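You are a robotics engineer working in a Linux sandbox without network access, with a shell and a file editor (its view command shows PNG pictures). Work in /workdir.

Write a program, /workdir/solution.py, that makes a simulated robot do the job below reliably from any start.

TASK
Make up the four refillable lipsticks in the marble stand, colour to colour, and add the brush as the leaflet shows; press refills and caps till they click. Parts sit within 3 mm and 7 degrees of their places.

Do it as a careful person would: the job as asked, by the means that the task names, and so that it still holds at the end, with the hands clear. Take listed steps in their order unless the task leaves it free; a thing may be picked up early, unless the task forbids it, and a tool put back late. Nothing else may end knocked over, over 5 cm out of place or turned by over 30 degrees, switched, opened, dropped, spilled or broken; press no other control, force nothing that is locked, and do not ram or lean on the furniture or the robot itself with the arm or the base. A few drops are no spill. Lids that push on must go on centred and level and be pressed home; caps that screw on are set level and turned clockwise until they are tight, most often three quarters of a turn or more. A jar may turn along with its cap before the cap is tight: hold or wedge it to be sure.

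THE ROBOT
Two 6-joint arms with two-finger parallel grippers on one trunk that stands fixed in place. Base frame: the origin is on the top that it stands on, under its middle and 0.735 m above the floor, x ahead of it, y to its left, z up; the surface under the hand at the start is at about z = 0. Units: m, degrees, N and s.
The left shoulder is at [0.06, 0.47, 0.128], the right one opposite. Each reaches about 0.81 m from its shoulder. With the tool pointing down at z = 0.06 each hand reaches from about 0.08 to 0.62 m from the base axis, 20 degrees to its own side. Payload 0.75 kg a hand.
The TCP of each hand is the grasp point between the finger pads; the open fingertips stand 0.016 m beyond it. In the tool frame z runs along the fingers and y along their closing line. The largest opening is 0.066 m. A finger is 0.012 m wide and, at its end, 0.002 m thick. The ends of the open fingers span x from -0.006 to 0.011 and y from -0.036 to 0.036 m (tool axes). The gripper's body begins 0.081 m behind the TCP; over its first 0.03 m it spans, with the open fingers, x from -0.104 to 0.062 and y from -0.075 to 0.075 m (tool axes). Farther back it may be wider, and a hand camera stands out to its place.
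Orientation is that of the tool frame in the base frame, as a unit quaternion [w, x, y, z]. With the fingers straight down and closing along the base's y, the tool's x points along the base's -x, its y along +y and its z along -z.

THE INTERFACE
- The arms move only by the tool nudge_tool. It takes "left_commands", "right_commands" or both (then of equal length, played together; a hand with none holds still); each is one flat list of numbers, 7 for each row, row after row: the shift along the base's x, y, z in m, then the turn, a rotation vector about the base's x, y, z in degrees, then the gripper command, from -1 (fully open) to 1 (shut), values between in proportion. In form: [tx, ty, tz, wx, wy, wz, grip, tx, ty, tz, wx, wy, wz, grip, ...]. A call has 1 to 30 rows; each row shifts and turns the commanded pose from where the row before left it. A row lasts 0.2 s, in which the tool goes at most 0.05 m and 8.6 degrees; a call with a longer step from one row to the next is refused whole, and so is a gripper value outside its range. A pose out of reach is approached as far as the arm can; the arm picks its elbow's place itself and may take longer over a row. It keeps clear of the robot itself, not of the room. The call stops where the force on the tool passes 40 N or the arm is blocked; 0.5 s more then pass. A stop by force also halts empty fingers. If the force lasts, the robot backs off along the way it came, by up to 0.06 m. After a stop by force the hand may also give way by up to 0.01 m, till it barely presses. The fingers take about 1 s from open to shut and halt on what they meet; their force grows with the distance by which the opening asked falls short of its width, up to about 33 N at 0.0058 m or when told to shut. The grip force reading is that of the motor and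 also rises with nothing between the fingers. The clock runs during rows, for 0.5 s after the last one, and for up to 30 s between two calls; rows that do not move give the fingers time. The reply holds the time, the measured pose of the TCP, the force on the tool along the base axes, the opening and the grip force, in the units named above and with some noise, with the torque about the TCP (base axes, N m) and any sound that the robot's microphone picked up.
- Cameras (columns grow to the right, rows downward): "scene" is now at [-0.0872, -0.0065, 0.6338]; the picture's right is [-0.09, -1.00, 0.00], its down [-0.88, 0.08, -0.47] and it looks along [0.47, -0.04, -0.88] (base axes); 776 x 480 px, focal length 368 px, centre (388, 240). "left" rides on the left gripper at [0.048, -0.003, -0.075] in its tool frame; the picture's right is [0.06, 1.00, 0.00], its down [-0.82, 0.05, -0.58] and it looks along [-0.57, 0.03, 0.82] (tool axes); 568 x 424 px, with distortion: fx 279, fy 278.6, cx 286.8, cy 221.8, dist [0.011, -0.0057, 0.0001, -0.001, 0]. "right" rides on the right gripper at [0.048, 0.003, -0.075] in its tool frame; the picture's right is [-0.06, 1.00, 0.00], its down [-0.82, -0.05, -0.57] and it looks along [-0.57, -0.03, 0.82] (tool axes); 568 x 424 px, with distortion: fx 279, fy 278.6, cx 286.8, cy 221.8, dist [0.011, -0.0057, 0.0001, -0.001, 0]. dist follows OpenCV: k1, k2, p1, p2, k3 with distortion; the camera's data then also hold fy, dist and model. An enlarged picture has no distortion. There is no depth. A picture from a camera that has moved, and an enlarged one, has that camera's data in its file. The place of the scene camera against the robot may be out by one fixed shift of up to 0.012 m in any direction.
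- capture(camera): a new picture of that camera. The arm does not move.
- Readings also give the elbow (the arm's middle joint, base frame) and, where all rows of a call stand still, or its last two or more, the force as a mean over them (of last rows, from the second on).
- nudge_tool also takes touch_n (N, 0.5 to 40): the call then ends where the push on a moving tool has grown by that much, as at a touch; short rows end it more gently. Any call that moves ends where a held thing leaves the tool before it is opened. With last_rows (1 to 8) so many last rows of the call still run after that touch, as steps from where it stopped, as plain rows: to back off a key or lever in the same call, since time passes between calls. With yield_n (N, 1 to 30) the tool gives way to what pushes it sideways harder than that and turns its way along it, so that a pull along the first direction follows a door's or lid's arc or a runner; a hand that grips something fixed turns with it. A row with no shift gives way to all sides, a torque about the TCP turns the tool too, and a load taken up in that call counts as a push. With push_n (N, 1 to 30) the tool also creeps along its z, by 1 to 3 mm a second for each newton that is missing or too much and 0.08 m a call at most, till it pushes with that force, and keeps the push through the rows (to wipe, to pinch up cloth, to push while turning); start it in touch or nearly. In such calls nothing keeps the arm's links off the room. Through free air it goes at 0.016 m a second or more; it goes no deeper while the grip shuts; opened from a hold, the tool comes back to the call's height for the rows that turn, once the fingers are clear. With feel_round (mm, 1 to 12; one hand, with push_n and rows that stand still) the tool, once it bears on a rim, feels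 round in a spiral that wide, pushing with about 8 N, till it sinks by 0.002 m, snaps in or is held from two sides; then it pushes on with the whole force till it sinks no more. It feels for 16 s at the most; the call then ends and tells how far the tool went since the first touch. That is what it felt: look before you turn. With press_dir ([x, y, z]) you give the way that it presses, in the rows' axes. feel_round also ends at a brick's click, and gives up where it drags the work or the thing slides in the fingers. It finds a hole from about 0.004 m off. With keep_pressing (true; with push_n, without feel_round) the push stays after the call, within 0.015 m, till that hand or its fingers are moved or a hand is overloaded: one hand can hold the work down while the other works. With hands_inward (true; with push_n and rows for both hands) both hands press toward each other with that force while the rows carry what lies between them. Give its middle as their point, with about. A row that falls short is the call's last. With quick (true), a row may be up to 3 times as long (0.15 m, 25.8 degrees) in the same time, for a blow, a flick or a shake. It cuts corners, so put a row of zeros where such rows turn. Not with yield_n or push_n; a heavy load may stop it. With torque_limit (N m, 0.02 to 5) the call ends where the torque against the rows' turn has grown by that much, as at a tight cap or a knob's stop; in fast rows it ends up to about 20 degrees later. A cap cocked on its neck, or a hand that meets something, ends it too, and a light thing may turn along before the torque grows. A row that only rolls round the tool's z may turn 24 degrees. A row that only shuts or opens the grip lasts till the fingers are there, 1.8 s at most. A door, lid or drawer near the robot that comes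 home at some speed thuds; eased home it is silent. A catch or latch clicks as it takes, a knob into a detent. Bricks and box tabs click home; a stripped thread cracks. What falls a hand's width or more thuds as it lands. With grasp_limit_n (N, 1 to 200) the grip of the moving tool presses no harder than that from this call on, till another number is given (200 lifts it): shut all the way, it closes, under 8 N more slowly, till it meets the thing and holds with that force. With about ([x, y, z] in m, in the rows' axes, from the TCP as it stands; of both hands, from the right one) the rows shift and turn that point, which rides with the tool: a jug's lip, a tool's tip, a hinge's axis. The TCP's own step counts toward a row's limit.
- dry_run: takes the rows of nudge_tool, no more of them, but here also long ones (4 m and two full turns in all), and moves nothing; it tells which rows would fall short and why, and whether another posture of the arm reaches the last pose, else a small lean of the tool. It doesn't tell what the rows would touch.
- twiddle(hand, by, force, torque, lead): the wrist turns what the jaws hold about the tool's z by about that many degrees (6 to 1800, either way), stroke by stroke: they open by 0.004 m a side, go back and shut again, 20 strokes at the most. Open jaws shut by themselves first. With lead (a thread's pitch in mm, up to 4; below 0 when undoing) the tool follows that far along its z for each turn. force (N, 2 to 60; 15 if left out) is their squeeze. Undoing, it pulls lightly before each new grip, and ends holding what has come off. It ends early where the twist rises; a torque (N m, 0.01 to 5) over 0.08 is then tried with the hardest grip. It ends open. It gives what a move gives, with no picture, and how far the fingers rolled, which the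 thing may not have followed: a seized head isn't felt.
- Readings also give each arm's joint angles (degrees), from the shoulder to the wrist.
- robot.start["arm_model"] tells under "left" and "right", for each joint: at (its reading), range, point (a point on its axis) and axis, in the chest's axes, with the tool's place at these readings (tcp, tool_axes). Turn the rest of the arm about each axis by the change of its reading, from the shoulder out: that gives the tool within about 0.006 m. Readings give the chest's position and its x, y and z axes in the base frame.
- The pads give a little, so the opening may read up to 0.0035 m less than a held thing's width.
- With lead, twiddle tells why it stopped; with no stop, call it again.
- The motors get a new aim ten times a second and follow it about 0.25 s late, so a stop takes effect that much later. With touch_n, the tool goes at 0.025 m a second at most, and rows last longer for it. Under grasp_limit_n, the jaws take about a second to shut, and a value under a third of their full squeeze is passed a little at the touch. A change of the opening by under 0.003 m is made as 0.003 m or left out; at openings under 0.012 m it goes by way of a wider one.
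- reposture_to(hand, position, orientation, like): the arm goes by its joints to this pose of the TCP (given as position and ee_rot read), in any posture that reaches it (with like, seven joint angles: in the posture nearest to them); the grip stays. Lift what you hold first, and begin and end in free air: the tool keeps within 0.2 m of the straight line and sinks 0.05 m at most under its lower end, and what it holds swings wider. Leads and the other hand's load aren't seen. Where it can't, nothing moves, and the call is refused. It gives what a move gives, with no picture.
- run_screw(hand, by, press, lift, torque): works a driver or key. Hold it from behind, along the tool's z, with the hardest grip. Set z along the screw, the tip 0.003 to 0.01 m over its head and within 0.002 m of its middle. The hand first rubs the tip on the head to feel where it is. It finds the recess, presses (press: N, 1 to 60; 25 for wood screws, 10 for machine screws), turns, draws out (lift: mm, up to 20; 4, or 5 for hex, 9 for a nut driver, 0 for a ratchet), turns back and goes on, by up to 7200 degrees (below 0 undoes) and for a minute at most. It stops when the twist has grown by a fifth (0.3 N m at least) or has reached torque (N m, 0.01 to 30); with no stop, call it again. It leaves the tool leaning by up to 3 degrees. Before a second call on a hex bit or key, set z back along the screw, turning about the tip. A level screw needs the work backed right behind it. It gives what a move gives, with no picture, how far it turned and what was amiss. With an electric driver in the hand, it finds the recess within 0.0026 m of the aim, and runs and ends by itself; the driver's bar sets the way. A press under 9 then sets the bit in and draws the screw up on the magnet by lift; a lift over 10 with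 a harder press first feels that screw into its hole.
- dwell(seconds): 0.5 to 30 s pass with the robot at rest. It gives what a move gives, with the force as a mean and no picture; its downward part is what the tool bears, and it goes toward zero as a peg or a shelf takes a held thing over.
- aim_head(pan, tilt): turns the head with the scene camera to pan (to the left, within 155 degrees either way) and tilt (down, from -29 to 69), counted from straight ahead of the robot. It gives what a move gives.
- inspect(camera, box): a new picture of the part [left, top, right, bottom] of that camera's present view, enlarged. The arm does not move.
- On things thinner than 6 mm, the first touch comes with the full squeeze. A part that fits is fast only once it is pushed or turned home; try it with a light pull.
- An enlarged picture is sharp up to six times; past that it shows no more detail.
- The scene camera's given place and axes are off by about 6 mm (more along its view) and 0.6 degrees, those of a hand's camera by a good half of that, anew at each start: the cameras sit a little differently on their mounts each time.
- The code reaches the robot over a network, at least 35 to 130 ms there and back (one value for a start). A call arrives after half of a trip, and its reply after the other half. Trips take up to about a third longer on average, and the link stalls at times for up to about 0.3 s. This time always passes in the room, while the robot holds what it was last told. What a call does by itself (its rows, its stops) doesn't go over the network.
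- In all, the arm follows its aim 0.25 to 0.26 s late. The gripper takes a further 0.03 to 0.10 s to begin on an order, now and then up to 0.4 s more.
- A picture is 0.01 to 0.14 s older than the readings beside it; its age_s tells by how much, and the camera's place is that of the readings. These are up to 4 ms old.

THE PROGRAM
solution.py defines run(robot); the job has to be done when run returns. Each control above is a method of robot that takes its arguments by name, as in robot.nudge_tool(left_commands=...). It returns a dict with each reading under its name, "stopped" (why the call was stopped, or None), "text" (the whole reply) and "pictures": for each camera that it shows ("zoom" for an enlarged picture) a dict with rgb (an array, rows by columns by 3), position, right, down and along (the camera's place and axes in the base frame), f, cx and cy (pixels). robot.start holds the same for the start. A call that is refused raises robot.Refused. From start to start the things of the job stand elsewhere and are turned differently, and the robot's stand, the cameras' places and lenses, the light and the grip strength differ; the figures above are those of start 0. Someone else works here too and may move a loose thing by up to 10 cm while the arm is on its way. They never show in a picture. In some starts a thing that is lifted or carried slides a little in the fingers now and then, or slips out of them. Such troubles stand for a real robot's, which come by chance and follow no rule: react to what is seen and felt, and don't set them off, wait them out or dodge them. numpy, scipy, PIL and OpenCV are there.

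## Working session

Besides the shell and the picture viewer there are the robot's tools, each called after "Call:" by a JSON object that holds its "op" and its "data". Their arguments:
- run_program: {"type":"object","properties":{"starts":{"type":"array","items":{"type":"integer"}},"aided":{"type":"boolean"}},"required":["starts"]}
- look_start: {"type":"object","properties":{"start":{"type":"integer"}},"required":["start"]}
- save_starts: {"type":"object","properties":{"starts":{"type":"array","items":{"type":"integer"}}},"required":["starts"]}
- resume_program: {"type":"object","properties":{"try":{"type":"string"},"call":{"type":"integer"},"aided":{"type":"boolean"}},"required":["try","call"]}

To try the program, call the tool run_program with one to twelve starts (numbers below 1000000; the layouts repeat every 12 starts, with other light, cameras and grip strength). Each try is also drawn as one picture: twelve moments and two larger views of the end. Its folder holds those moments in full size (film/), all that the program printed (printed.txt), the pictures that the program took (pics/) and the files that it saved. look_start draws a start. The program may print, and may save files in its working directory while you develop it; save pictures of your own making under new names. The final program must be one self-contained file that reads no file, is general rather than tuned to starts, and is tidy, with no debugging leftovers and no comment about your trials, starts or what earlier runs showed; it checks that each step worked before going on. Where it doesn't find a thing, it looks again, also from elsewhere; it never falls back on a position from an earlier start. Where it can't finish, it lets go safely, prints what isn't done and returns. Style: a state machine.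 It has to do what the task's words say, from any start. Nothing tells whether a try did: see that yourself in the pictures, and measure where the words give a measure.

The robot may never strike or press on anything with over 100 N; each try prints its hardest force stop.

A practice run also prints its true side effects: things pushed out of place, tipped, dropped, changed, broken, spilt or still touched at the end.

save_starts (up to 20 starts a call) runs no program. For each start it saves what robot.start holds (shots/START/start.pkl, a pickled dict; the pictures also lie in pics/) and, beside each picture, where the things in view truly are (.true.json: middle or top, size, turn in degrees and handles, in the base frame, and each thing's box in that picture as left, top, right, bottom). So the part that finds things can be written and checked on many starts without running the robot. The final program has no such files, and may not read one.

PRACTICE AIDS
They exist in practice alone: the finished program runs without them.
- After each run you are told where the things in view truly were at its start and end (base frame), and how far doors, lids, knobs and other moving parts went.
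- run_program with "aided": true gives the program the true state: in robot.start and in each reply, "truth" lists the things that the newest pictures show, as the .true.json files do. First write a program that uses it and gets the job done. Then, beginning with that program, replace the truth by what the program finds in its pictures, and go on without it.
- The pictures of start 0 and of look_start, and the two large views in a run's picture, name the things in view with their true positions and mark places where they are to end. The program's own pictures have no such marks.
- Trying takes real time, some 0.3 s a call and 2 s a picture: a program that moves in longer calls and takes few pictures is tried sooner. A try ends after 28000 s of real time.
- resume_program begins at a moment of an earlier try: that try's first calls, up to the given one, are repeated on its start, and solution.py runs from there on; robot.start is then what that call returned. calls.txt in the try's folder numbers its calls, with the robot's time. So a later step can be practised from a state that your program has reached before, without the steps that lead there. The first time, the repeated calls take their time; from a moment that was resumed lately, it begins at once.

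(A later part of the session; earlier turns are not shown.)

View /workdir/v/m0.png

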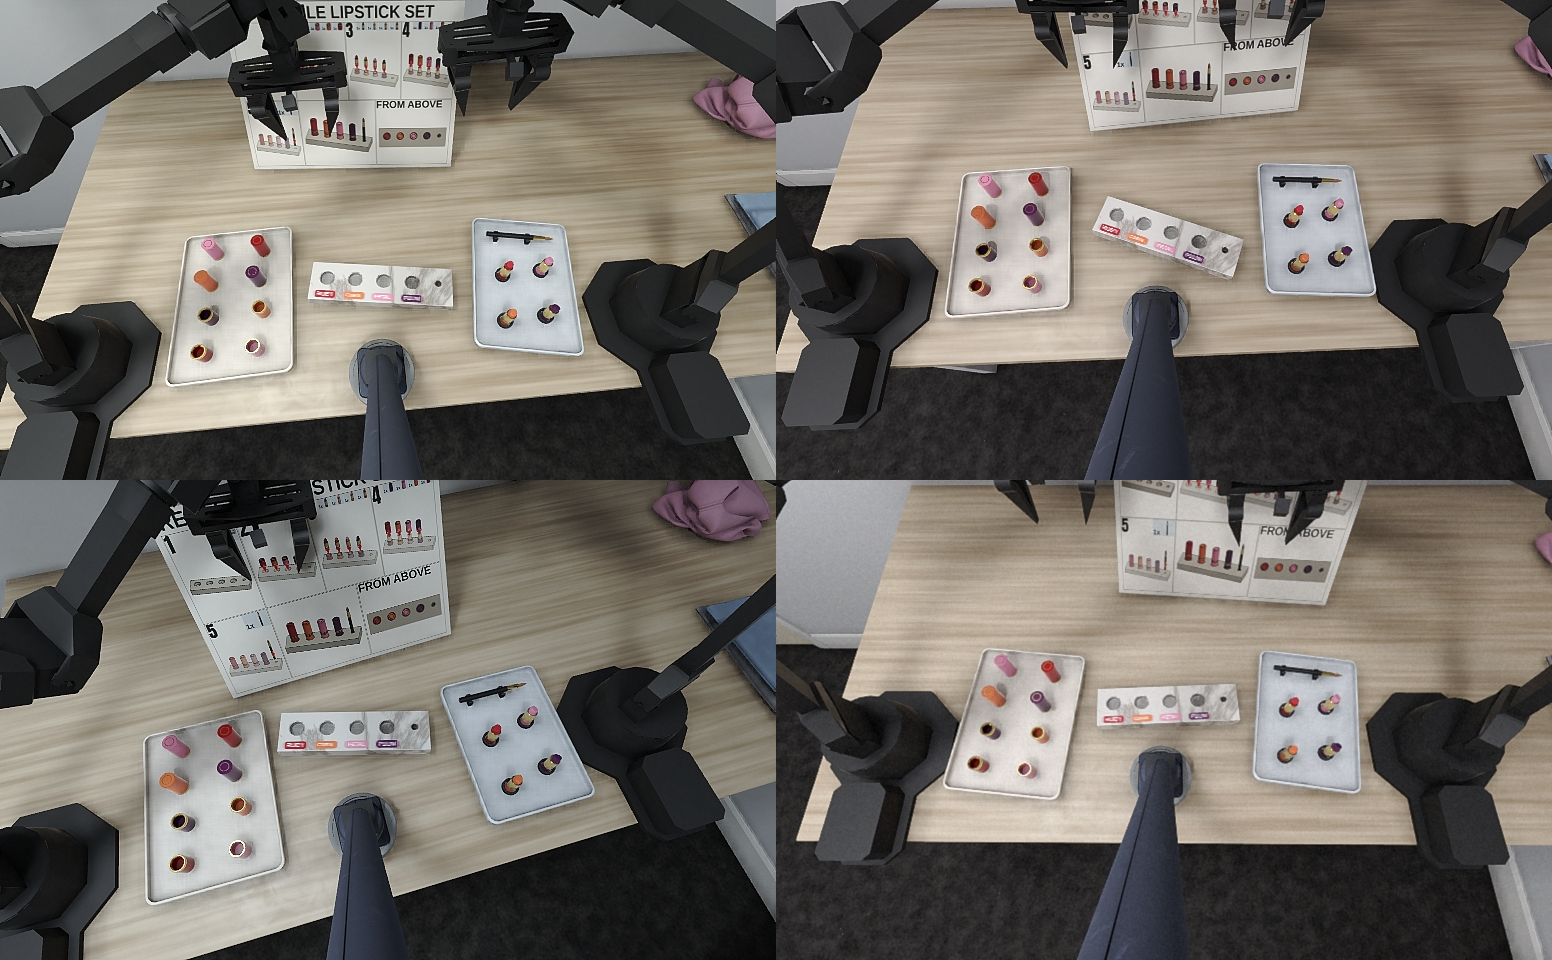

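View /workdir/v/m1.png

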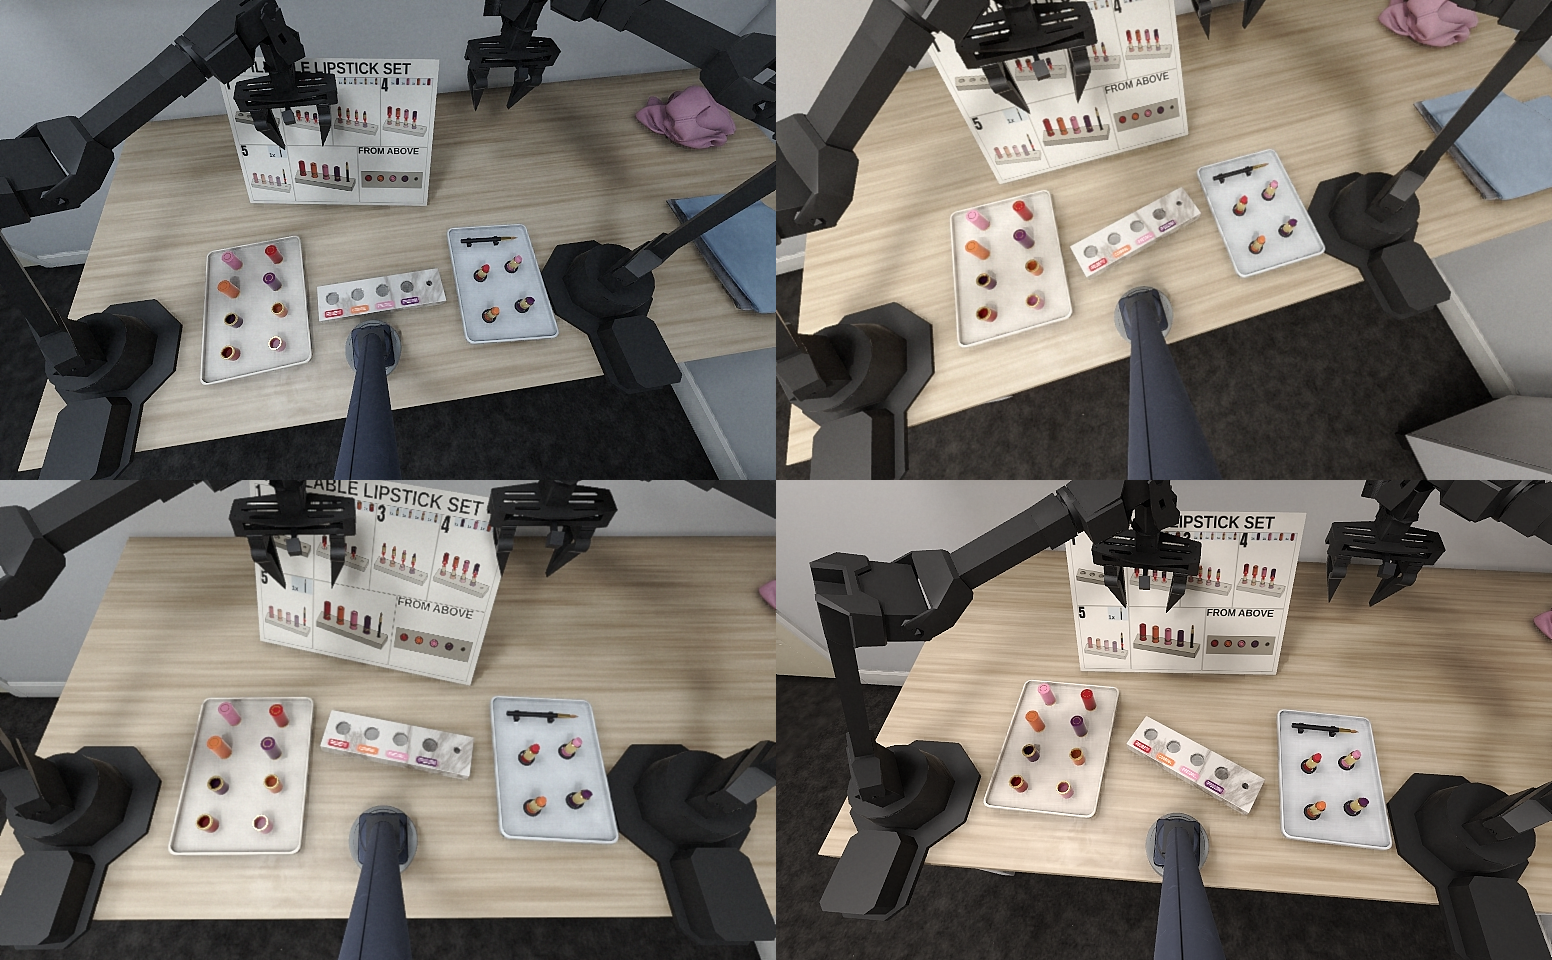

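View /workdir/v/m2.png

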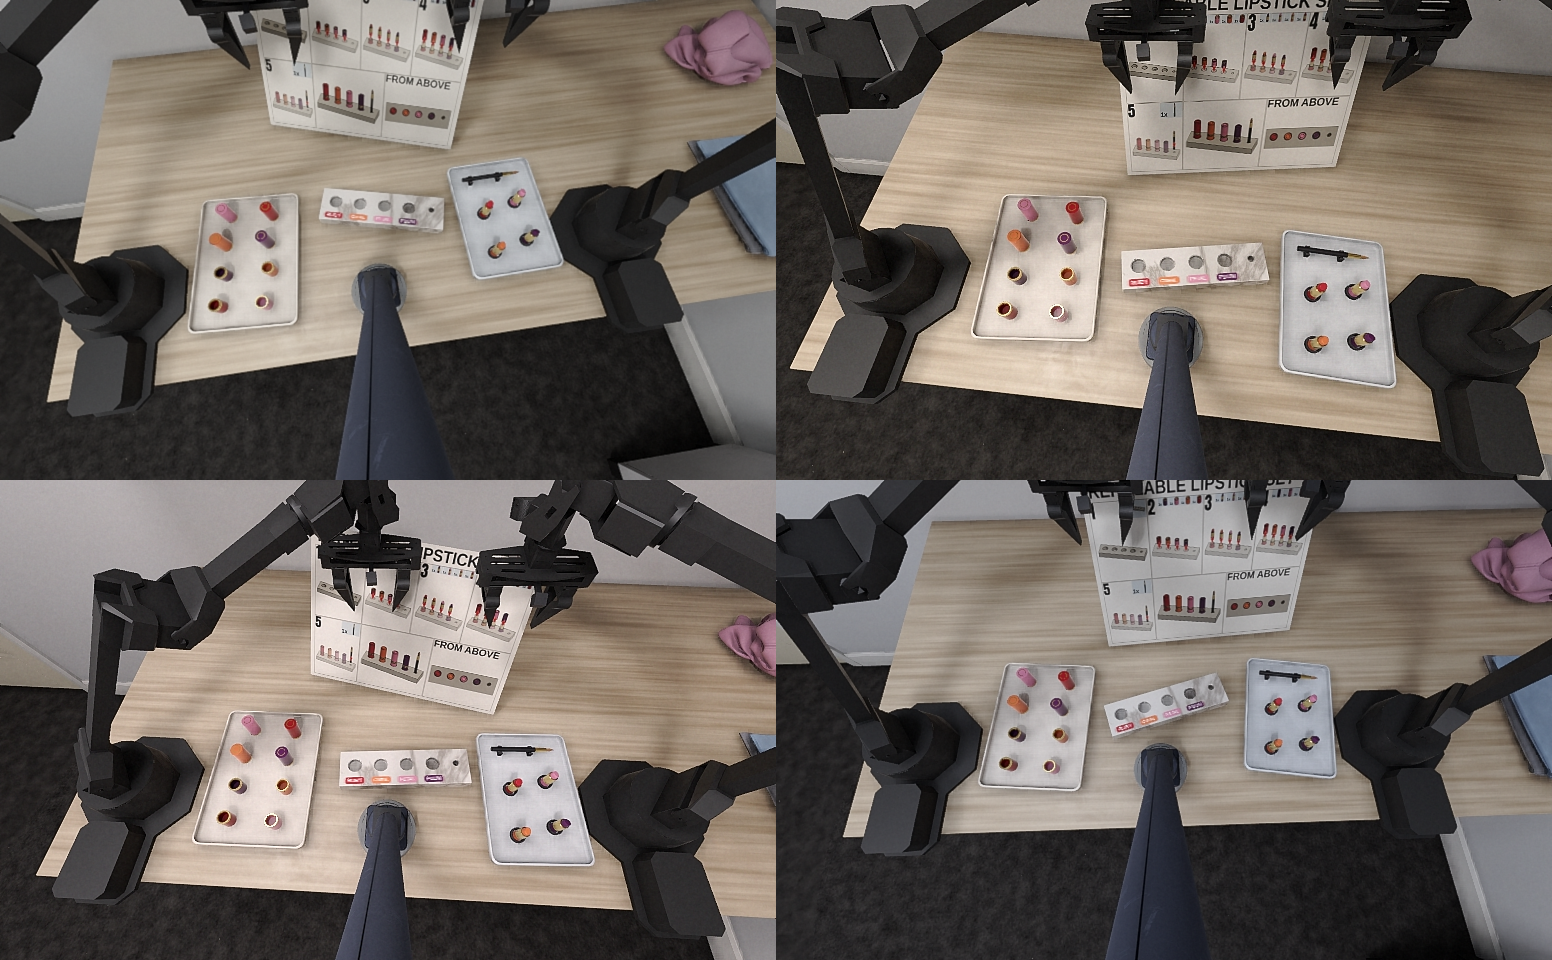

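```bash
cd /workdir; python3 -c "
import json,pickle
for s in range(12):
    t=json.load(open(f'shots/{s}/pics/000_scene.true.json'))
    d=pickle.load(open(f'shots/{s}/start.pkl','rb'))
    print('==',s,d['left_position'],d['right_position'],d['head pan, tilt'],d['pictures']['scene']['position'],d['pictures']['scene']['f'], d['arm_model']['left']['point'][1], d['chest position'])
    for th in sorted(t['things'],key=lambda t:t['name']):
        print('  ',th['name'],th['centre'],th['size'],th['yaw'],th['tilt'])
"; python3 -c "
import cv2,scipy,numpy;print(cv2.__version__,scipy.__version__,numpy.__version__)
import importlib
for m in ['torch','sklearn','matplotlib','numba','mujoco','skimage']:
    try: importlib.import_module(m); print(m,'ok')
    except Exception as e: print(m,'no')
"; which gcc g++ cc
```

```text
== 0 [0.3417, 0.0891, 0.2161] [0.3079, -0.1738, 0.2737] [-5.1, 61.8] [-0.0872 -0.0065  0.6338] 367.9 [0.06, 0.47, 0.0] [-0.0001, 0.0001, 0.1282]
   case tray [0.15, 0.246, 0.008] [0.2, 0.27, 0.016] -88.0 0
   lipstick case [0.058, 0.287, 0.019] [0.024, 0.024, 0.03] -88.0 0
   lipstick case [0.123, 0.197, 0.019] [0.024, 0.024, 0.03] -88.0 0
   lipstick case [0.059, 0.202, 0.019] [0.024, 0.024, 0.03] -88.0 0
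   lipstick case [0.118, 0.284, 0.019] [0.024, 0.024, 0.03] -88.0 0
   lipstick refill [0.154, -0.234, 0.032] [0.017, 0.017, 0.056] -100.0 0
   lipstick refill [0.07, -0.219, 0.032] [0.017, 0.017, 0.056] -50.0 0
   lipstick refill [0.156, -0.306, 0.032] [0.017, 0.017, 0.056] 0.0 0
   lipstick refill [0.072, -0.29, 0.032] [0.017, 0.017, 0.056] 50.0 0
   marble stand [0.15, -0.011, 0.013] [0.25, 0.07, 0.026] -98.0 0
   refill case cap [0.241, 0.203, 0.028] [0.024, 0.024, 0.047] -88.0 0
   refill case cap [0.18, 0.293, 0.028] [0.024, 0.024, 0.047] -88.0 0
   refill case cap [0.242, 0.289, 0.028] [0.024, 0.024, 0.047] -88.0 0
   refill case cap [0.181, 0.207, 0.028] [0.024, 0.024, 0.047] -88.0 0
   refill leaflet [0.523, 0.021, 0.133] [0.42, 0.193, 0.265] -94.0 0
   short lip brush [0.225, -0.282, 0.017] [0.01, 0.01, 0.126] -10.0 90
== 1 [0.3446, 0.0761, 0.2161] [0.3176, -0.1534, 0.2638] [-2.0, 67.4] [-0.0955 -0.0023  0.6271] 383.9 [0.06, 0.47, 0.0] [-0.0, -0.0002, 0.1282]
   case tray [0.156, 0.244, 0.008] [0.2, 0.27, 0.016] -87.0 0
   lipstick case [0.064, 0.285, 0.019] [0.024, 0.024, 0.03] -87.0 0
   lipstick case [0.13, 0.195, 0.019] [0.024, 0.024, 0.03] -87.0 0
   lipstick case [0.066, 0.2, 0.019] [0.024, 0.024, 0.03] -87.0 0
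   lipstick case [0.124, 0.283, 0.019] [0.024, 0.024, 0.03] -87.0 0
   lipstick refill [0.169, -0.246, 0.032] [0.017, 0.017, 0.056] -94.0 0
   lipstick refill [0.084, -0.24, 0.032] [0.017, 0.017, 0.056] -44.0 0
   lipstick refill [0.179, -0.317, 0.032] [0.017, 0.017, 0.056] 6.0 0
   lipstick refill [0.094, -0.311, 0.032] [0.017, 0.017, 0.056] 56.0 0
   marble stand [0.143, -0.025, 0.013] [0.25, 0.07, 0.026] -112.0 0
   refill case cap [0.248, 0.202, 0.028] [0.024, 0.024, 0.047] -87.0 0
   refill case cap [0.186, 0.291, 0.028] [0.024, 0.024, 0.047] -87.0 0
   refill case cap [0.248, 0.288, 0.028] [0.024, 0.024, 0.047] -87.0 0
   refill case cap [0.188, 0.205, 0.028] [0.024, 0.024, 0.047] -87.0 0
   refill leaflet [0.493, -0.083, 0.133] [0.42, 0.193, 0.265] -85.0 0
   short lip brush [0.245, -0.285, 0.017] [0.01, 0.01, 0.126] -4.0 90
== 2 [0.3513, 0.0321, 0.2157] [0.4031, -0.3577, 0.2659] [-15.6, 65.7] [-0.0953 -0.0181  0.629 ] 393.5 [0.06, 0.47, 0.0] [0.0, -0.0001, 0.1279]
   case tray [0.112, 0.222, 0.008] [0.2, 0.27, 0.016] -90.0 0
   lipstick case [0.022, 0.267, 0.019] [0.024, 0.024, 0.03] -90.0 0
   lipstick case [0.084, 0.174, 0.019] [0.024, 0.024, 0.03] -90.0 0
   lipstick case [0.02, 0.183, 0.019] [0.024, 0.024, 0.03] -90.0 0
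   lipstick case [0.082, 0.262, 0.019] [0.024, 0.024, 0.03] -90.0 0
   lipstick refill [0.089, -0.243, 0.032] [0.017, 0.017, 0.056] -90.0 0
   lipstick refill [0.004, -0.243, 0.032] [0.017, 0.017, 0.056] -40.0 0
   lipstick refill [0.104, -0.313, 0.032] [0.017, 0.017, 0.056] 10.0 0
   lipstick refill [0.019, -0.313, 0.032] [0.017, 0.017, 0.056] 60.0 0
   marble stand [0.158, -0.024, 0.013] [0.25, 0.07, 0.026] -105.0 0
   refill case cap [0.202, 0.176, 0.028] [0.024, 0.024, 0.047] -90.0 0
   refill case cap [0.144, 0.268, 0.028] [0.024, 0.024, 0.047] -90.0 0
   refill case cap [0.206, 0.262, 0.028] [0.024, 0.024, 0.047] -90.0 0
   refill case cap [0.142, 0.182, 0.028] [0.024, 0.024, 0.047] -90.0 0
   refill leaflet [0.395, -0.034, 0.133] [0.42, 0.193, 0.265] -86.0 0
   short lip brush [0.168, -0.276, 0.017] [0.01, 0.01, 0.126] 0.0 90
== 3 [0.3258, 0.1372, 0.2501] [0.3196, -0.1476, 0.2174] [0.0, 70.5] [-0.1004 -0.      0.6237] 355.4 [0.06, 0.47, 0.0] [-0.0001, -0.0, 0.128]
   lipstick case [0.022, 0.31, 0.019] [0.024, 0.024, 0.03] -95.0 0
   lipstick case [0.075, 0.211, 0.019] [0.024, 0.024, 0.03] -95.0 0
   lipstick case [0.012, 0.225, 0.019] [0.024, 0.024, 0.03] -95.0 0
   lipstick case [0.081, 0.299, 0.019] [0.024, 0.024, 0.03] -95.0 0
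   lipstick refill [0.127, -0.227, 0.032] [0.017, 0.017, 0.056] -98.0 0
   lipstick refill [0.042, -0.215, 0.032] [0.017, 0.017, 0.056] -48.0 0
   lipstick refill [0.132, -0.298, 0.032] [0.017, 0.017, 0.056] 2.0 0
   lipstick refill [0.048, -0.286, 0.032] [0.017, 0.017, 0.056] 52.0 0
   marble stand [0.131, -0.011, 0.013] [0.25, 0.07, 0.026] -87.0 0
   refill case cap [0.192, 0.202, 0.028] [0.024, 0.024, 0.047] -95.0 0
   refill case cap [0.144, 0.299, 0.028] [0.024, 0.024, 0.047] -95.0 0
   refill case cap [0.205, 0.287, 0.028] [0.024, 0.024, 0.047] -95.0 0
   refill case cap [0.133, 0.214, 0.028] [0.024, 0.024, 0.047] -95.0 0
   refill leaflet [0.467, -0.127, 0.133] [0.42, 0.193, 0.265] -94.0 0
   refill tray [0.112, -0.26, 0.009] [0.18, 0.25, 0.017] -98.0 0
   short lip brush [0.2, -0.271, 0.017] [0.01, 0.01, 0.126] -8.0 90
== 4 [0.3441, 0.0753, 0.2164] [0.3905, -0.2885, 0.2184] [-8.2, 63.1] [-0.0896 -0.0102  0.6322] 309.7 [0.06, 0.47, 0.0] [-0.0001, -0.0002, 0.1279]
   case tray [0.125, 0.223, 0.008] [0.2, 0.27, 0.016] -86.0 0
   lipstick case [0.032, 0.262, 0.019] [0.024, 0.024, 0.03] -86.0 0
   lipstick case [0.1, 0.173, 0.019] [0.024, 0.024, 0.03] -86.0 0
   lipstick case [0.036, 0.177, 0.019] [0.024, 0.024, 0.03] -86.0 0
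   lipstick case [0.092, 0.261, 0.019] [0.024, 0.024, 0.03] -86.0 0
   lipstick refill [0.117, -0.24, 0.032] [0.017, 0.017, 0.056] -94.0 0
   lipstick refill [0.032, -0.234, 0.032] [0.017, 0.017, 0.056] -44.0 0
   lipstick refill [0.127, -0.311, 0.032] [0.017, 0.017, 0.056] 6.0 0
   lipstick refill [0.042, -0.304, 0.032] [0.017, 0.017, 0.056] 56.0 0
   marble stand [0.103, -0.028, 0.013] [0.25, 0.07, 0.026] -89.0 0
   refill case cap [0.218, 0.184, 0.028] [0.024, 0.024, 0.047] -86.0 0
   refill case cap [0.153, 0.271, 0.028] [0.024, 0.024, 0.047] -86.0 0
   refill case cap [0.216, 0.27, 0.028] [0.024, 0.024, 0.047] -86.0 0
   refill case cap [0.157, 0.185, 0.028] [0.024, 0.024, 0.047] -86.0 0
   refill leaflet [0.436, 0.028, 0.133] [0.42, 0.193, 0.265] -99.0 0
   short lip brush [0.193, -0.279, 0.017] [0.01, 0.01, 0.126] -4.0 90
== 5 [0.2863, 0.0381, 0.2616] [0.4056, -0.2713, 0.2176] [-17.1, 68.8] [-0.1003 -0.0184  0.6255] 332.1 [0.06, 0.47, 0.0] [-0.0001, -0.0001, 0.128]
   case tray [0.176, 0.218, 0.008] [0.2, 0.27, 0.016] -91.0 0
   lipstick case [0.086, 0.264, 0.019] [0.024, 0.024, 0.03] -91.0 0
   lipstick case [0.147, 0.17, 0.019] [0.024, 0.024, 0.03] -91.0 0
   lipstick case [0.083, 0.179, 0.019] [0.024, 0.024, 0.03] -91.0 0
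   lipstick case [0.146, 0.258, 0.019] [0.024, 0.024, 0.03] -91.0 0
   lipstick refill [0.151, -0.242, 0.032] [0.017, 0.017, 0.056] -90.0 0
   lipstick refill [0.066, -0.242, 0.032] [0.017, 0.017, 0.056] -40.0 0
   lipstick refill [0.166, -0.312, 0.032] [0.017, 0.017, 0.056] 10.0 0
   lipstick refill [0.081, -0.312, 0.032] [0.017, 0.017, 0.056] 60.0 0
   marble stand [0.163, -0.031, 0.013] [0.25, 0.07, 0.026] -76.0 0
   refill case cap [0.265, 0.171, 0.028] [0.024, 0.024, 0.047] -91.0 0
   refill case cap [0.208, 0.263, 0.028] [0.024, 0.024, 0.047] -91.0 0
   refill case cap [0.27, 0.257, 0.028] [0.024, 0.024, 0.047] -91.0 0
   refill case cap [0.205, 0.178, 0.028] [0.024, 0.024, 0.047] -91.0 0
   refill leaflet [0.455, 0.007, 0.133] [0.42, 0.193, 0.265] -89.0 0
   short lip brush [0.23, -0.276, 0.017] [0.01, 0.01, 0.126] 0.0 90
== 6 [0.3374, 0.1026, 0.2164] [0.3588, -0.2131, 0.2183] [-0.3, 63.8] [-8.990e-02 -4.000e-04  6.313e-01] 381.8 [0.06, 0.47, 0.0] [-0.0, 0.0001, 0.128]
   lipstick case [0.029, 0.27, 0.019] [0.024, 0.024, 0.03] -90.0 0
   lipstick case [0.091, 0.177, 0.019] [0.024, 0.024, 0.03] -90.0 0
   lipstick case [0.027, 0.185, 0.019] [0.024, 0.024, 0.03] -90.0 0
   lipstick case [0.089, 0.265, 0.019] [0.024, 0.024, 0.03] -90.0 0
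   lipstick refill [0.138, -0.242, 0.032] [0.017, 0.017, 0.056] -93.0 0
   lipstick refill [0.054, -0.237, 0.032] [0.017, 0.017, 0.056] -43.0 0
   lipstick refill [0.149, -0.313, 0.032] [0.017, 0.017, 0.056] 7.0 0
   lipstick refill [0.065, -0.308, 0.032] [0.017, 0.017, 0.056] 57.0 0
   marble stand [0.161, -0.024, 0.013] [0.25, 0.07, 0.026] -102.0 0
   refill case cap [0.209, 0.18, 0.028] [0.024, 0.024, 0.047] -90.0 0
   refill case cap [0.151, 0.271, 0.028] [0.024, 0.024, 0.047] -90.0 0
   refill case cap [0.213, 0.266, 0.028] [0.024, 0.024, 0.047] -90.0 0
   refill case cap [0.149, 0.185, 0.028] [0.024, 0.024, 0.047] -90.0 0
   refill leaflet [0.429, 0.018, 0.133] [0.42, 0.193, 0.265] -104.0 0
   refill tray [0.126, -0.277, 0.009] [0.18, 0.25, 0.017] -93.0 0
   short lip brush [0.215, -0.281, 0.017] [0.01, 0.01, 0.126] -3.0 90
== 7 [0.3434, 0.0756, 0.216] [0.3833, -0.2636, 0.2177] [4.3, 61.5] [-0.0868  0.0055  0.6341] 357.9 [0.06, 0.47, 0.0] [-0.0001, 0.0002, 0.128]
   lipstick case [0.087, 0.287, 0.019] [0.024, 0.024, 0.03] -92.0 0
   lipstick case [0.146, 0.192, 0.019] [0.024, 0.024, 0.03] -92.0 0
   lipstick case [0.082, 0.202, 0.019] [0.024, 0.024, 0.03] -92.0 0
   lipstick case [0.147, 0.28, 0.019] [0.024, 0.024, 0.03] -92.0 0
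   lipstick refill [0.161, -0.236, 0.032] [0.017, 0.017, 0.056] -93.0 0
   lipstick refill [0.077, -0.232, 0.032] [0.017, 0.017, 0.056] -43.0 0
   lipstick refill [0.173, -0.307, 0.032] [0.017, 0.017, 0.056] 7.0 0
   lipstick refill [0.088, -0.303, 0.032] [0.017, 0.017, 0.056] 57.0 0
   marble stand [0.15, -0.023, 0.013] [0.25, 0.07, 0.026] -117.0 0
   refill case cap [0.264, 0.19, 0.028] [0.024, 0.024, 0.047] -92.0 0
   refill case cap [0.209, 0.284, 0.028] [0.024, 0.024, 0.047] -92.0 0
   refill case cap [0.271, 0.276, 0.028] [0.024, 0.024, 0.047] -92.0 0
   refill case cap [0.204, 0.198, 0.028] [0.024, 0.024, 0.047] -92.0 0
   refill leaflet [0.456, 0.022, 0.133] [0.42, 0.193, 0.265] -87.0 0
   refill tray [0.15, -0.271, 0.009] [0.18, 0.25, 0.017] -93.0 0
   short lip brush [0.239, -0.274, 0.017] [0.01, 0.01, 0.126] -3.0 90
== 8 [0.3345, 0.1143, 0.2557] [0.29, -0.2023, 0.2853] [-8.7, 70.8] [-0.1016 -0.009   0.6233] 314.1 [0.06, 0.47, 0.0] [-0.0002, 0.0, 0.128]
   lipstick case [0.018, 0.299, 0.019] [0.024, 0.024, 0.03] -93.0 0
   lipstick case [0.075, 0.202, 0.019] [0.024, 0.024, 0.03] -93.0 0
   lipstick case [0.012, 0.214, 0.019] [0.024, 0.024, 0.03] -93.0 0
   lipstick case [0.078, 0.29, 0.019] [0.024, 0.024, 0.03] -93.0 0
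   lipstick refill [0.134, -0.236, 0.032] [0.017, 0.017, 0.056] -89.0 0
   lipstick refill [0.049, -0.238, 0.032] [0.017, 0.017, 0.056] -39.0 0
   lipstick refill [0.15, -0.306, 0.032] [0.017, 0.017, 0.056] 11.0 0
   lipstick refill [0.065, -0.307, 0.032] [0.017, 0.017, 0.056] 61.0 0
   marble stand [0.168, -0.028, 0.013] [0.25, 0.07, 0.026] -104.0 0
   refill case cap [0.193, 0.198, 0.028] [0.024, 0.024, 0.047] -93.0 0
   refill case cap [0.14, 0.293, 0.028] [0.024, 0.024, 0.047] -93.0 0
   refill case cap [0.202, 0.284, 0.028] [0.024, 0.024, 0.047] -93.0 0
   refill case cap [0.133, 0.207, 0.028] [0.024, 0.024, 0.047] -93.0 0
   refill leaflet [0.456, -0.031, 0.133] [0.42, 0.193, 0.265] -108.0 0
   refill tray [0.124, -0.271, 0.009] [0.18, 0.25, 0.017] -89.0 0
   short lip brush [0.213, -0.269, 0.017] [0.01, 0.01, 0.126] 1.0 90
== 9 [0.3462, 0.0671, 0.2158] [0.3485, -0.2299, 0.2481] [5.5, 65.9] [-0.0935  0.0063  0.6287] 367.2 [0.06, 0.47, 0.0] [-0.0001, 0.0001, 0.1279]
   case tray [0.114, 0.234, 0.008] [0.2, 0.27, 0.016] -86.0 0
   lipstick case [0.021, 0.272, 0.019] [0.024, 0.024, 0.03] -86.0 0
   lipstick case [0.09, 0.184, 0.019] [0.024, 0.024, 0.03] -86.0 0
   lipstick case [0.025, 0.187, 0.019] [0.024, 0.024, 0.03] -86.0 0
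   lipstick case [0.081, 0.272, 0.019] [0.024, 0.024, 0.03] -86.0 0
   lipstick refill [0.105, -0.236, 0.032] [0.017, 0.017, 0.056] -93.0 0
   lipstick refill [0.02, -0.232, 0.032] [0.017, 0.017, 0.056] -43.0 0
   lipstick refill [0.117, -0.306, 0.032] [0.017, 0.017, 0.056] 7.0 0
   lipstick refill [0.032, -0.302, 0.032] [0.017, 0.017, 0.056] 57.0 0
   marble stand [0.13, -0.029, 0.013] [0.25, 0.07, 0.026] -80.0 0
   refill case cap [0.207, 0.195, 0.028] [0.024, 0.024, 0.047] -86.0 0
   refill case cap [0.142, 0.282, 0.028] [0.024, 0.024, 0.047] -86.0 0
   refill case cap [0.205, 0.281, 0.028] [0.024, 0.024, 0.047] -86.0 0
   refill case cap [0.147, 0.196, 0.028] [0.024, 0.024, 0.047] -86.0 0
   refill leaflet [0.442, -0.077, 0.133] [0.42, 0.193, 0.265] -81.0 0
   short lip brush [0.182, -0.273, 0.017] [0.01, 0.01, 0.126] -3.0 90
== 10 [0.3496, 0.0407, 0.2154] [0.2987, -0.1881, 0.2463] [3.0, 62.9] [-0.0887  0.0036  0.6323] 326.4 [0.06, 0.47, 0.0] [0.0001, -0.0001, 0.1281]
   lipstick case [0.006, 0.289, 0.019] [0.024, 0.024, 0.03] -89.0 0
   lipstick case [0.069, 0.197, 0.019] [0.024, 0.024, 0.03] -89.0 0
   lipstick case [0.005, 0.204, 0.019] [0.024, 0.024, 0.03] -89.0 0
   lipstick case [0.066, 0.285, 0.019] [0.024, 0.024, 0.03] -89.0 0
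   lipstick refill [0.091, -0.233, 0.032] [0.017, 0.017, 0.056] -88.0 0
   lipstick refill [0.007, -0.237, 0.032] [0.017, 0.017, 0.056] -38.0 0
   lipstick refill [0.109, -0.303, 0.032] [0.017, 0.017, 0.056] 12.0 0
   lipstick refill [0.024, -0.306, 0.032] [0.017, 0.017, 0.056] 62.0 0
   marble stand [0.119, -0.029, 0.013] [0.25, 0.07, 0.026] -85.0 0
   refill case cap [0.187, 0.2, 0.028] [0.024, 0.024, 0.047] -89.0 0
   refill case cap [0.128, 0.292, 0.028] [0.024, 0.024, 0.047] -89.0 0
   refill case cap [0.19, 0.286, 0.028] [0.024, 0.024, 0.047] -89.0 0
   refill case cap [0.127, 0.206, 0.028] [0.024, 0.024, 0.047] -89.0 0
   refill leaflet [0.392, -0.031, 0.133] [0.42, 0.193, 0.265] -102.0 0
   refill tray [0.083, -0.269, 0.009] [0.18, 0.25, 0.017] -88.0 0
   short lip brush [0.172, -0.264, 0.017] [0.01, 0.01, 0.126] 2.0 90
== 11 [0.3417, 0.0893, 0.2528] [0.3059, -0.1777, 0.2858] [-1.7, 71.0] [-0.1013 -0.0017  0.6231] 310.2 [0.06, 0.47, 0.0] [0.0001, 0.0001, 0.1279]
   lipstick case [0.022, 0.297, 0.019] [0.024, 0.024, 0.03] -94.0 0
   lipstick case [0.077, 0.199, 0.019] [0.024, 0.024, 0.03] -94.0 0
   lipstick case [0.014, 0.212, 0.019] [0.024, 0.024, 0.03] -94.0 0
   lipstick case [0.082, 0.287, 0.019] [0.024, 0.024, 0.03] -94.0 0
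   lipstick refill [0.126, -0.238, 0.032] [0.017, 0.017, 0.056] -98.0 0
   lipstick refill [0.042, -0.226, 0.032] [0.017, 0.017, 0.056] -48.0 0
   lipstick refill [0.131, -0.309, 0.032] [0.017, 0.017, 0.056] 2.0 0
   lipstick refill [0.047, -0.297, 0.032] [0.017, 0.017, 0.056] 52.0 0
   marble stand [0.139, -0.016, 0.013] [0.25, 0.07, 0.026] -74.0 0
   refill case cap [0.195, 0.193, 0.028] [0.024, 0.024, 0.047] -94.0 0
   refill case cap [0.144, 0.289, 0.028] [0.024, 0.024, 0.047] -94.0 0
   refill case cap [0.206, 0.278, 0.028] [0.024, 0.024, 0.047] -94.0 0
   refill case cap [0.136, 0.203, 0.028] [0.024, 0.024, 0.047] -94.0 0
   refill leaflet [0.402, -0.092, 0.133] [0.42, 0.193, 0.265] -86.0 0
   refill tray [0.111, -0.271, 0.009] [0.18, 0.25, 0.017] -98.0 0
   short lip brush [0.199, -0.283, 0.017] [0.01, 0.01, 0.126] -8.0 90
4.12.0 1.16.1 2.3.5
torch no
sklearn no
matplotlib no
numba no
mujoco ok
skimage nowhich: no gcc in (/usr/local/sbin:/usr/local/bin:/usr/sbin:/usr/bin:/sbin:/bin)
which: no g++ in (/usr/local/sbin:/usr/local/bin:/usr/sbin:/usr/bin:/sbin:/bin)
which: no cc in (/usr/local/sbin:/usr/local/bin:/usr/sbin:/usr/bin:/sbin:/bin)
```

```bash
cd /workdir; cat > solution.py <<'E'
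import numpy as np
def run(robot):
    r=robot.nudge_tool(left_commands=[-0.02,0.04,0.005,0,0,0,-1]*5,right_commands=[0,-0.03,0.0,0,0,0,-1]*5)
    print(r['text']); print(r.keys(), r['pictures'].keys())
    r=robot.inspect(camera='scene',box=[300,240,460,340]); print(r['text'], {k:v for k,v in r['pictures']['zoom'].items() if k!='rgb'}, r['pictures']['zoom']['rgb'].shape, r['pictures'].keys())
    robot.inspect(camera='scene',box=[160,220,310,310])
    robot.inspect(camera='scene',box=[160,290,310,380])
    robot.inspect(camera='scene',box=[460,210,590,290])
    robot.inspect(camera='scene',box=[460,260,590,340])
    r=robot.aim_head(pan=0,tilt=42)
    print(r['text'],r['pictures'].keys())
    robot.capture(camera='scene')
    robot.inspect(camera='scene',box=[230,120,530,320])
    robot.inspect(camera='scene',box=[240,140,390,230])
    robot.inspect(camera='scene',box=[370,140,520,230])
    robot.inspect(camera='scene',box=[240,210,390,310])
    robot.inspect(camera='scene',box=[370,210,520,310])
E
```

```text
(no output)
```

Call:
{"op": "run_program", "data": {"starts": [0], "aided": true}}

```text
start 0: the program ran to its end; ended at 4 s after 13 calls; force stops 0; side effects: none; picture: runs/002_start0/film.png
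truly, at the start (base frame, m): marble stand middle [0.15, -0.011, 0.013], turned -98.0 degrees; lipstick case middle [0.058, 0.287, 0.019], turned -88.0 degrees; lipstick case middle [0.123, 0.197, 0.019], turned -88.0 degrees; lipstick case middle [0.059, 0.202, 0.019], turned -88.0 degrees; lipstick case middle [0.118, 0.284, 0.019], turned -88.0 degrees; short lip brush middle [0.225, -0.282, 0.017], turned -10.0 degrees; lipstick refill middle [0.154, -0.234, 0.032], turned -100.0 degrees; refill case cap middle [0.241, 0.203, 0.028], turned -88.0 degrees; lipstick refill middle [0.07, -0.219, 0.032], turned -50.0 degrees; refill case cap middle [0.18, 0.293, 0.028], turned -88.0 degrees; lipstick refill middle [0.156, -0.306, 0.032], turned 0.0 degrees; refill case cap middle [0.242, 0.289, 0.028], turned -88.0 degrees; lipstick refill middle [0.072, -0.29, 0.032], turned 50.0 degrees; refill case cap middle [0.181, 0.207, 0.028], turned -88.0 degrees; refill leaflet middle [0.523, 0.021, 0.133], turned -94.0 degrees; case tray middle [0.15, 0.246, 0.008], turned -88.0 degrees
truly, at the end (base frame, m): marble stand middle [0.15, -0.011, 0.013], turned -98.0 degrees; lipstick case middle [0.123, 0.197, 0.019], turned -88.0 degrees; lipstick case middle [0.118, 0.284, 0.019], turned -88.0 degrees; short lip brush middle [0.225, -0.282, 0.017], turned -10.0 degrees; lipstick refill middle [0.154, -0.234, 0.032], turned -100.0 degrees; refill case cap middle [0.241, 0.203, 0.028], turned -88.0 degrees; refill case cap middle [0.18, 0.293, 0.028], turned -88.0 degrees; lipstick refill middle [0.156, -0.306, 0.032], turned 0.0 degrees; refill case cap middle [0.242, 0.289, 0.028], turned -88.0 degrees; refill case cap middle [0.181, 0.207, 0.028], turned -88.0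 degrees; case tray middle [0.15, 0.246, 0.008], turned -88.0 degrees; refill tray middle [0.138, -0.267, 0.009], turned -100.0 degrees; refill leaflet middle [0.523, 0.021, 0.133], turned -94.0 degrees
clock: 1.6
left_position: [0.2436, 0.2854, 0.2478]
left_ee_rot: [-0.003, 0.003, 1.0, 0.004]
left_force: [2.9, -2.5, 1.4]
left_torque: [-0.05, -0.03, 0.06]
left_finger_gap: 0.0659
left_gripper_force: 0.1
left_joint angles: [45.2, -18.2, 0.0, 105.1, 0.0, 93.7, 44.8]
left_elbow: [0.034, 0.4959, 0.4319]
right_position: [0.3083, -0.3214, 0.2761]
right_ee_rot: [-0.008, -0.001, 1.0, -0.004]
right_force: [3.4, 2.4, 1.8]
right_torque: [-0.03, -0.03, -0.05]
right_finger_gap: 0.0659
right_gripper_force: 0.1
right_joint angles: [30.8, -12.0, 0.0, 94.0, 0.1, 99.1, 30.7]
right_elbow: [0.0571, -0.472, 0.4341]
left joints allow a turn about the tool's z of: [220.0, -130.0]
right joints allow a turn about the tool's z of: [140.0, -200.0]
chest position: [-0.0001, 0.0001, 0.1282]
chest axes: [[1.0, 0.0, 0.0], [0.0, 1.0, 0.0], [0.0, 0.0, 1.0]]
head pan, tilt: [-5.1, 61.8]
dict_keys(['stopped', 'text', 'clock', 'left_position', 'left_ee_rot', 'left_force', 'left_torque', 'left_finger_gap', 'left_gripper_force', 'left_joint angles', 'left_elbow', 'right_position', 'right_ee_rot', 'right_force', 'right_torque', 'right_finger_gap', 'right_gripper_force', 'right_joint angles', 'right_elbow', "left joints allow a turn about the tool's z of", "right joints allow a turn about the tool's z of", 'chest position', 'chest axes', 'head pan, tilt', 'truth', 'pictures']) dict_keys([])
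4.80 times; it has an f, cx and cy of its own {'position': array([-0.0872, -0.0065,  0.6338]), 'right': array([-0.0895, -0.996 ,  0.    ]), 'down': array([-0.8774,  0.0788, -0.4732]), 'along': array([ 0.4713, -0.0423, -0.8809]), 'f': 1765.9, 'cx': 426.4, 'cy': -0.0, 'age_s': 0.02} (480, 776, 3) dict_keys(['zoom'])
clock: 3.2
left_position: [0.2425, 0.2864, 0.2475]
left_ee_rot: [-0.004, 0.003, 1.0, 0.005]
left_force: [2.6, -3.4, 2.5]
left_torque: [-0.03, -0.03, 0.05]
left_finger_gap: 0.0659
left_gripper_force: 0.2
left_joint angles: [45.2, -18.4, 0.0, 105.4, 0.0, 93.8, 44.8]
left_elbow: [0.033, 0.4971, 0.432]
right_position: [0.3075, -0.3221, 0.2755]
right_ee_rot: [-0.009, -0.002, 1.0, -0.004]
right_force: [3.6, 2.4, 2.2]
right_torque: [-0.02, -0.02, -0.06]
right_finger_gap: 0.0659
right_gripper_force: 0.1
right_joint angles: [30.8, -12.1, 0.0, 94.2, 0.1, 99.1, 30.5]
right_elbow: [0.0562, -0.4721, 0.434]
chest position: [-0.0001, 0.0001, 0.1282]
chest axes: [[1.0, 0.0, 0.0], [0.0, 1.0, 0.0], [0.0, 0.0, 1.0]]
head pan, tilt: [-0.1, 42.1] dict_keys([])
```

```bash
cd /workdir; ls -R runs | head -60; cat runs/002_start0/calls.txt; cat runs/002_start0/pics/*zoom.true.json | head -c 600
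```

```text
runs:
002_start0

runs/002_start0:
calls.txt
film
film.png
pics
printed.txt
solution.py

runs/002_start0/film:
00_0s.png
01_0s.png
02_0s.png
03_3s.png
04_3s.png
05_3s.png
06_3s.png
07_3s.png
08_3s.png
09_4s.png
10_4s.png
11_4s.png

runs/002_start0/pics:
000_left.json
000_left.png
000_right.json
000_right.png
000_scene.json
000_scene.png
002_zoom.json
002_zoom.png
003_zoom.json
003_zoom.png
004_zoom.json
004_zoom.png
005_zoom.json
005_zoom.png
006_zoom.json
006_zoom.png
008_scene.json
008_scene.png
009_zoom.json
009_zoom.png
010_zoom.json
010_zoom.png
011_zoom.json
011_zoom.png
012_zoom.json
012_zoom.png
013_zoom.json
013_zoom.png
1 1.6 s nudge_tool
2 1.6 s inspect
3 1.7 s inspect
4 1.8 s inspect
5 1.8 s inspect
6 1.9 s inspect
7 3.2 s aim_head
8 3.2 s capture
9 3.3 s inspect
10 3.4 s inspect
11 3.4 s inspect
12 3.5 s inspect
13 3.6 s inspectcat: 'runs/002_start0/pics/*zoom.true.json': No such file or directory
```

View /workdir/runs/002_start0/film.png

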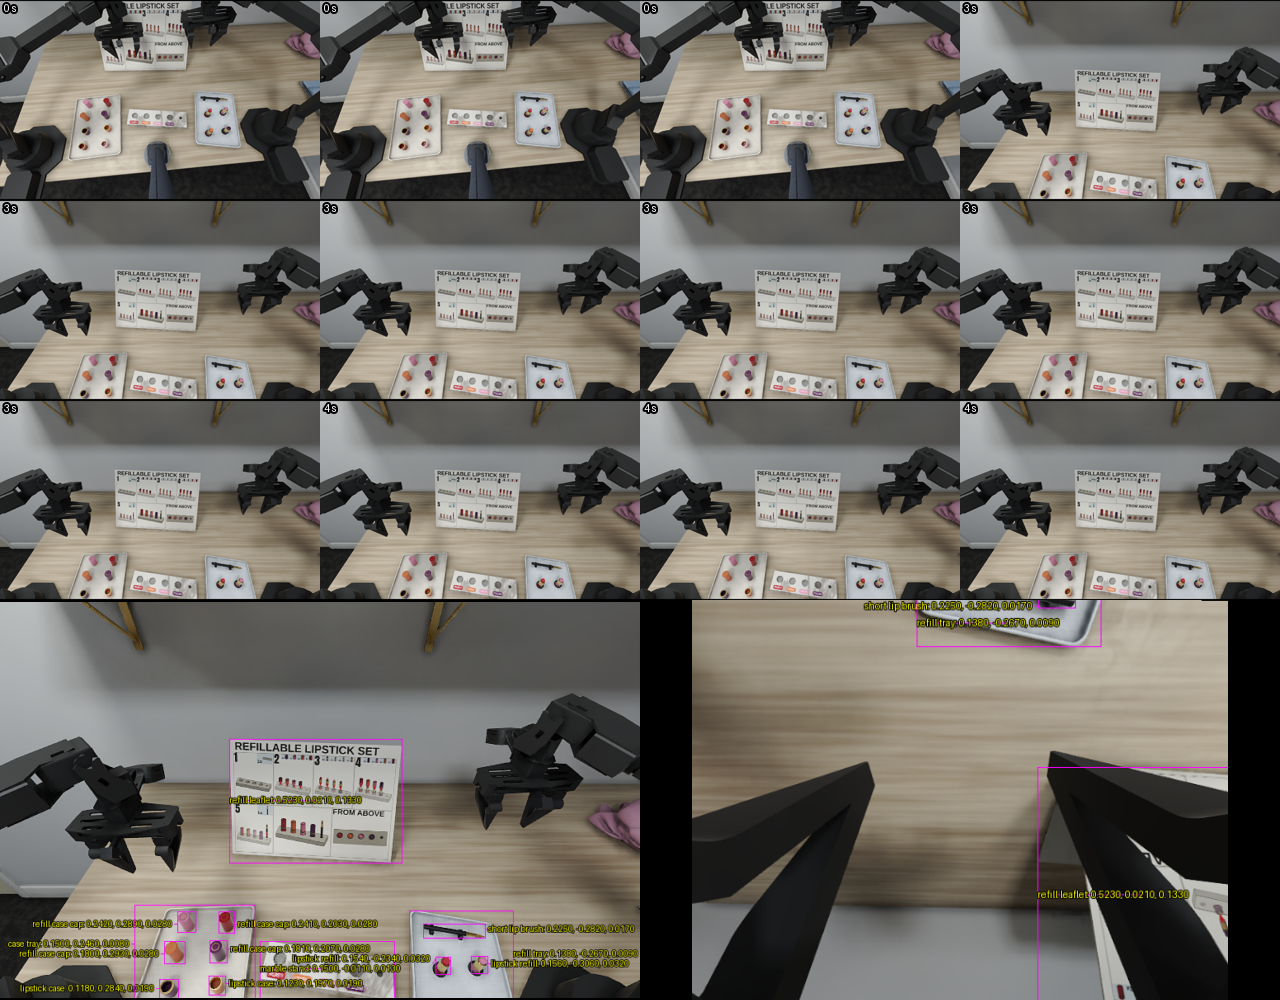

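```bash
cd /workdir; cat > mont.py <<'E'
import sys
from PIL import Image, ImageDraw
def mont(files,out,cols=2,scale=1.0,label=True):
    ims=[Image.open(f).convert('RGB') for f in files]
    w=int(max(i.width for i in ims)*scale);h=int(max(i.height for i in ims)*scale)
    rows=(len(ims)+cols-1)//cols
    im=Image.new('RGB',(w*cols,h*rows))
    for k,i in enumerate(ims):
        i=i.resize((int(i.width*scale),int(i.height*scale)),Image.LANCZOS)
        if label:
            d=ImageDraw.Draw(i); t='/'.join(files[k].split('/')[-3:]).replace('/pics',''); d.rectangle([0,0,6*len(t)+4,12],fill=(0,0,0)); d.text((2,0),t,fill=(255,255,0))
        im.paste(i,((k%cols)*w,(k//cols)*h))
    im.save(out)
if __name__=='__main__':
    mont(sys.argv[4:],sys.argv[1],int(sys.argv[2]),float(sys.argv[3]))
E
P=runs/002_start0/pics; python3 mont.py v/a.png 2 1 $P/010_zoom.png $P/011_zoom.png $P/012_zoom.png $P/013_zoom.png;  python3 mont.py v/b.png 2 1 $P/00[2-6]_zoom.png
```

```text
(no output)
```

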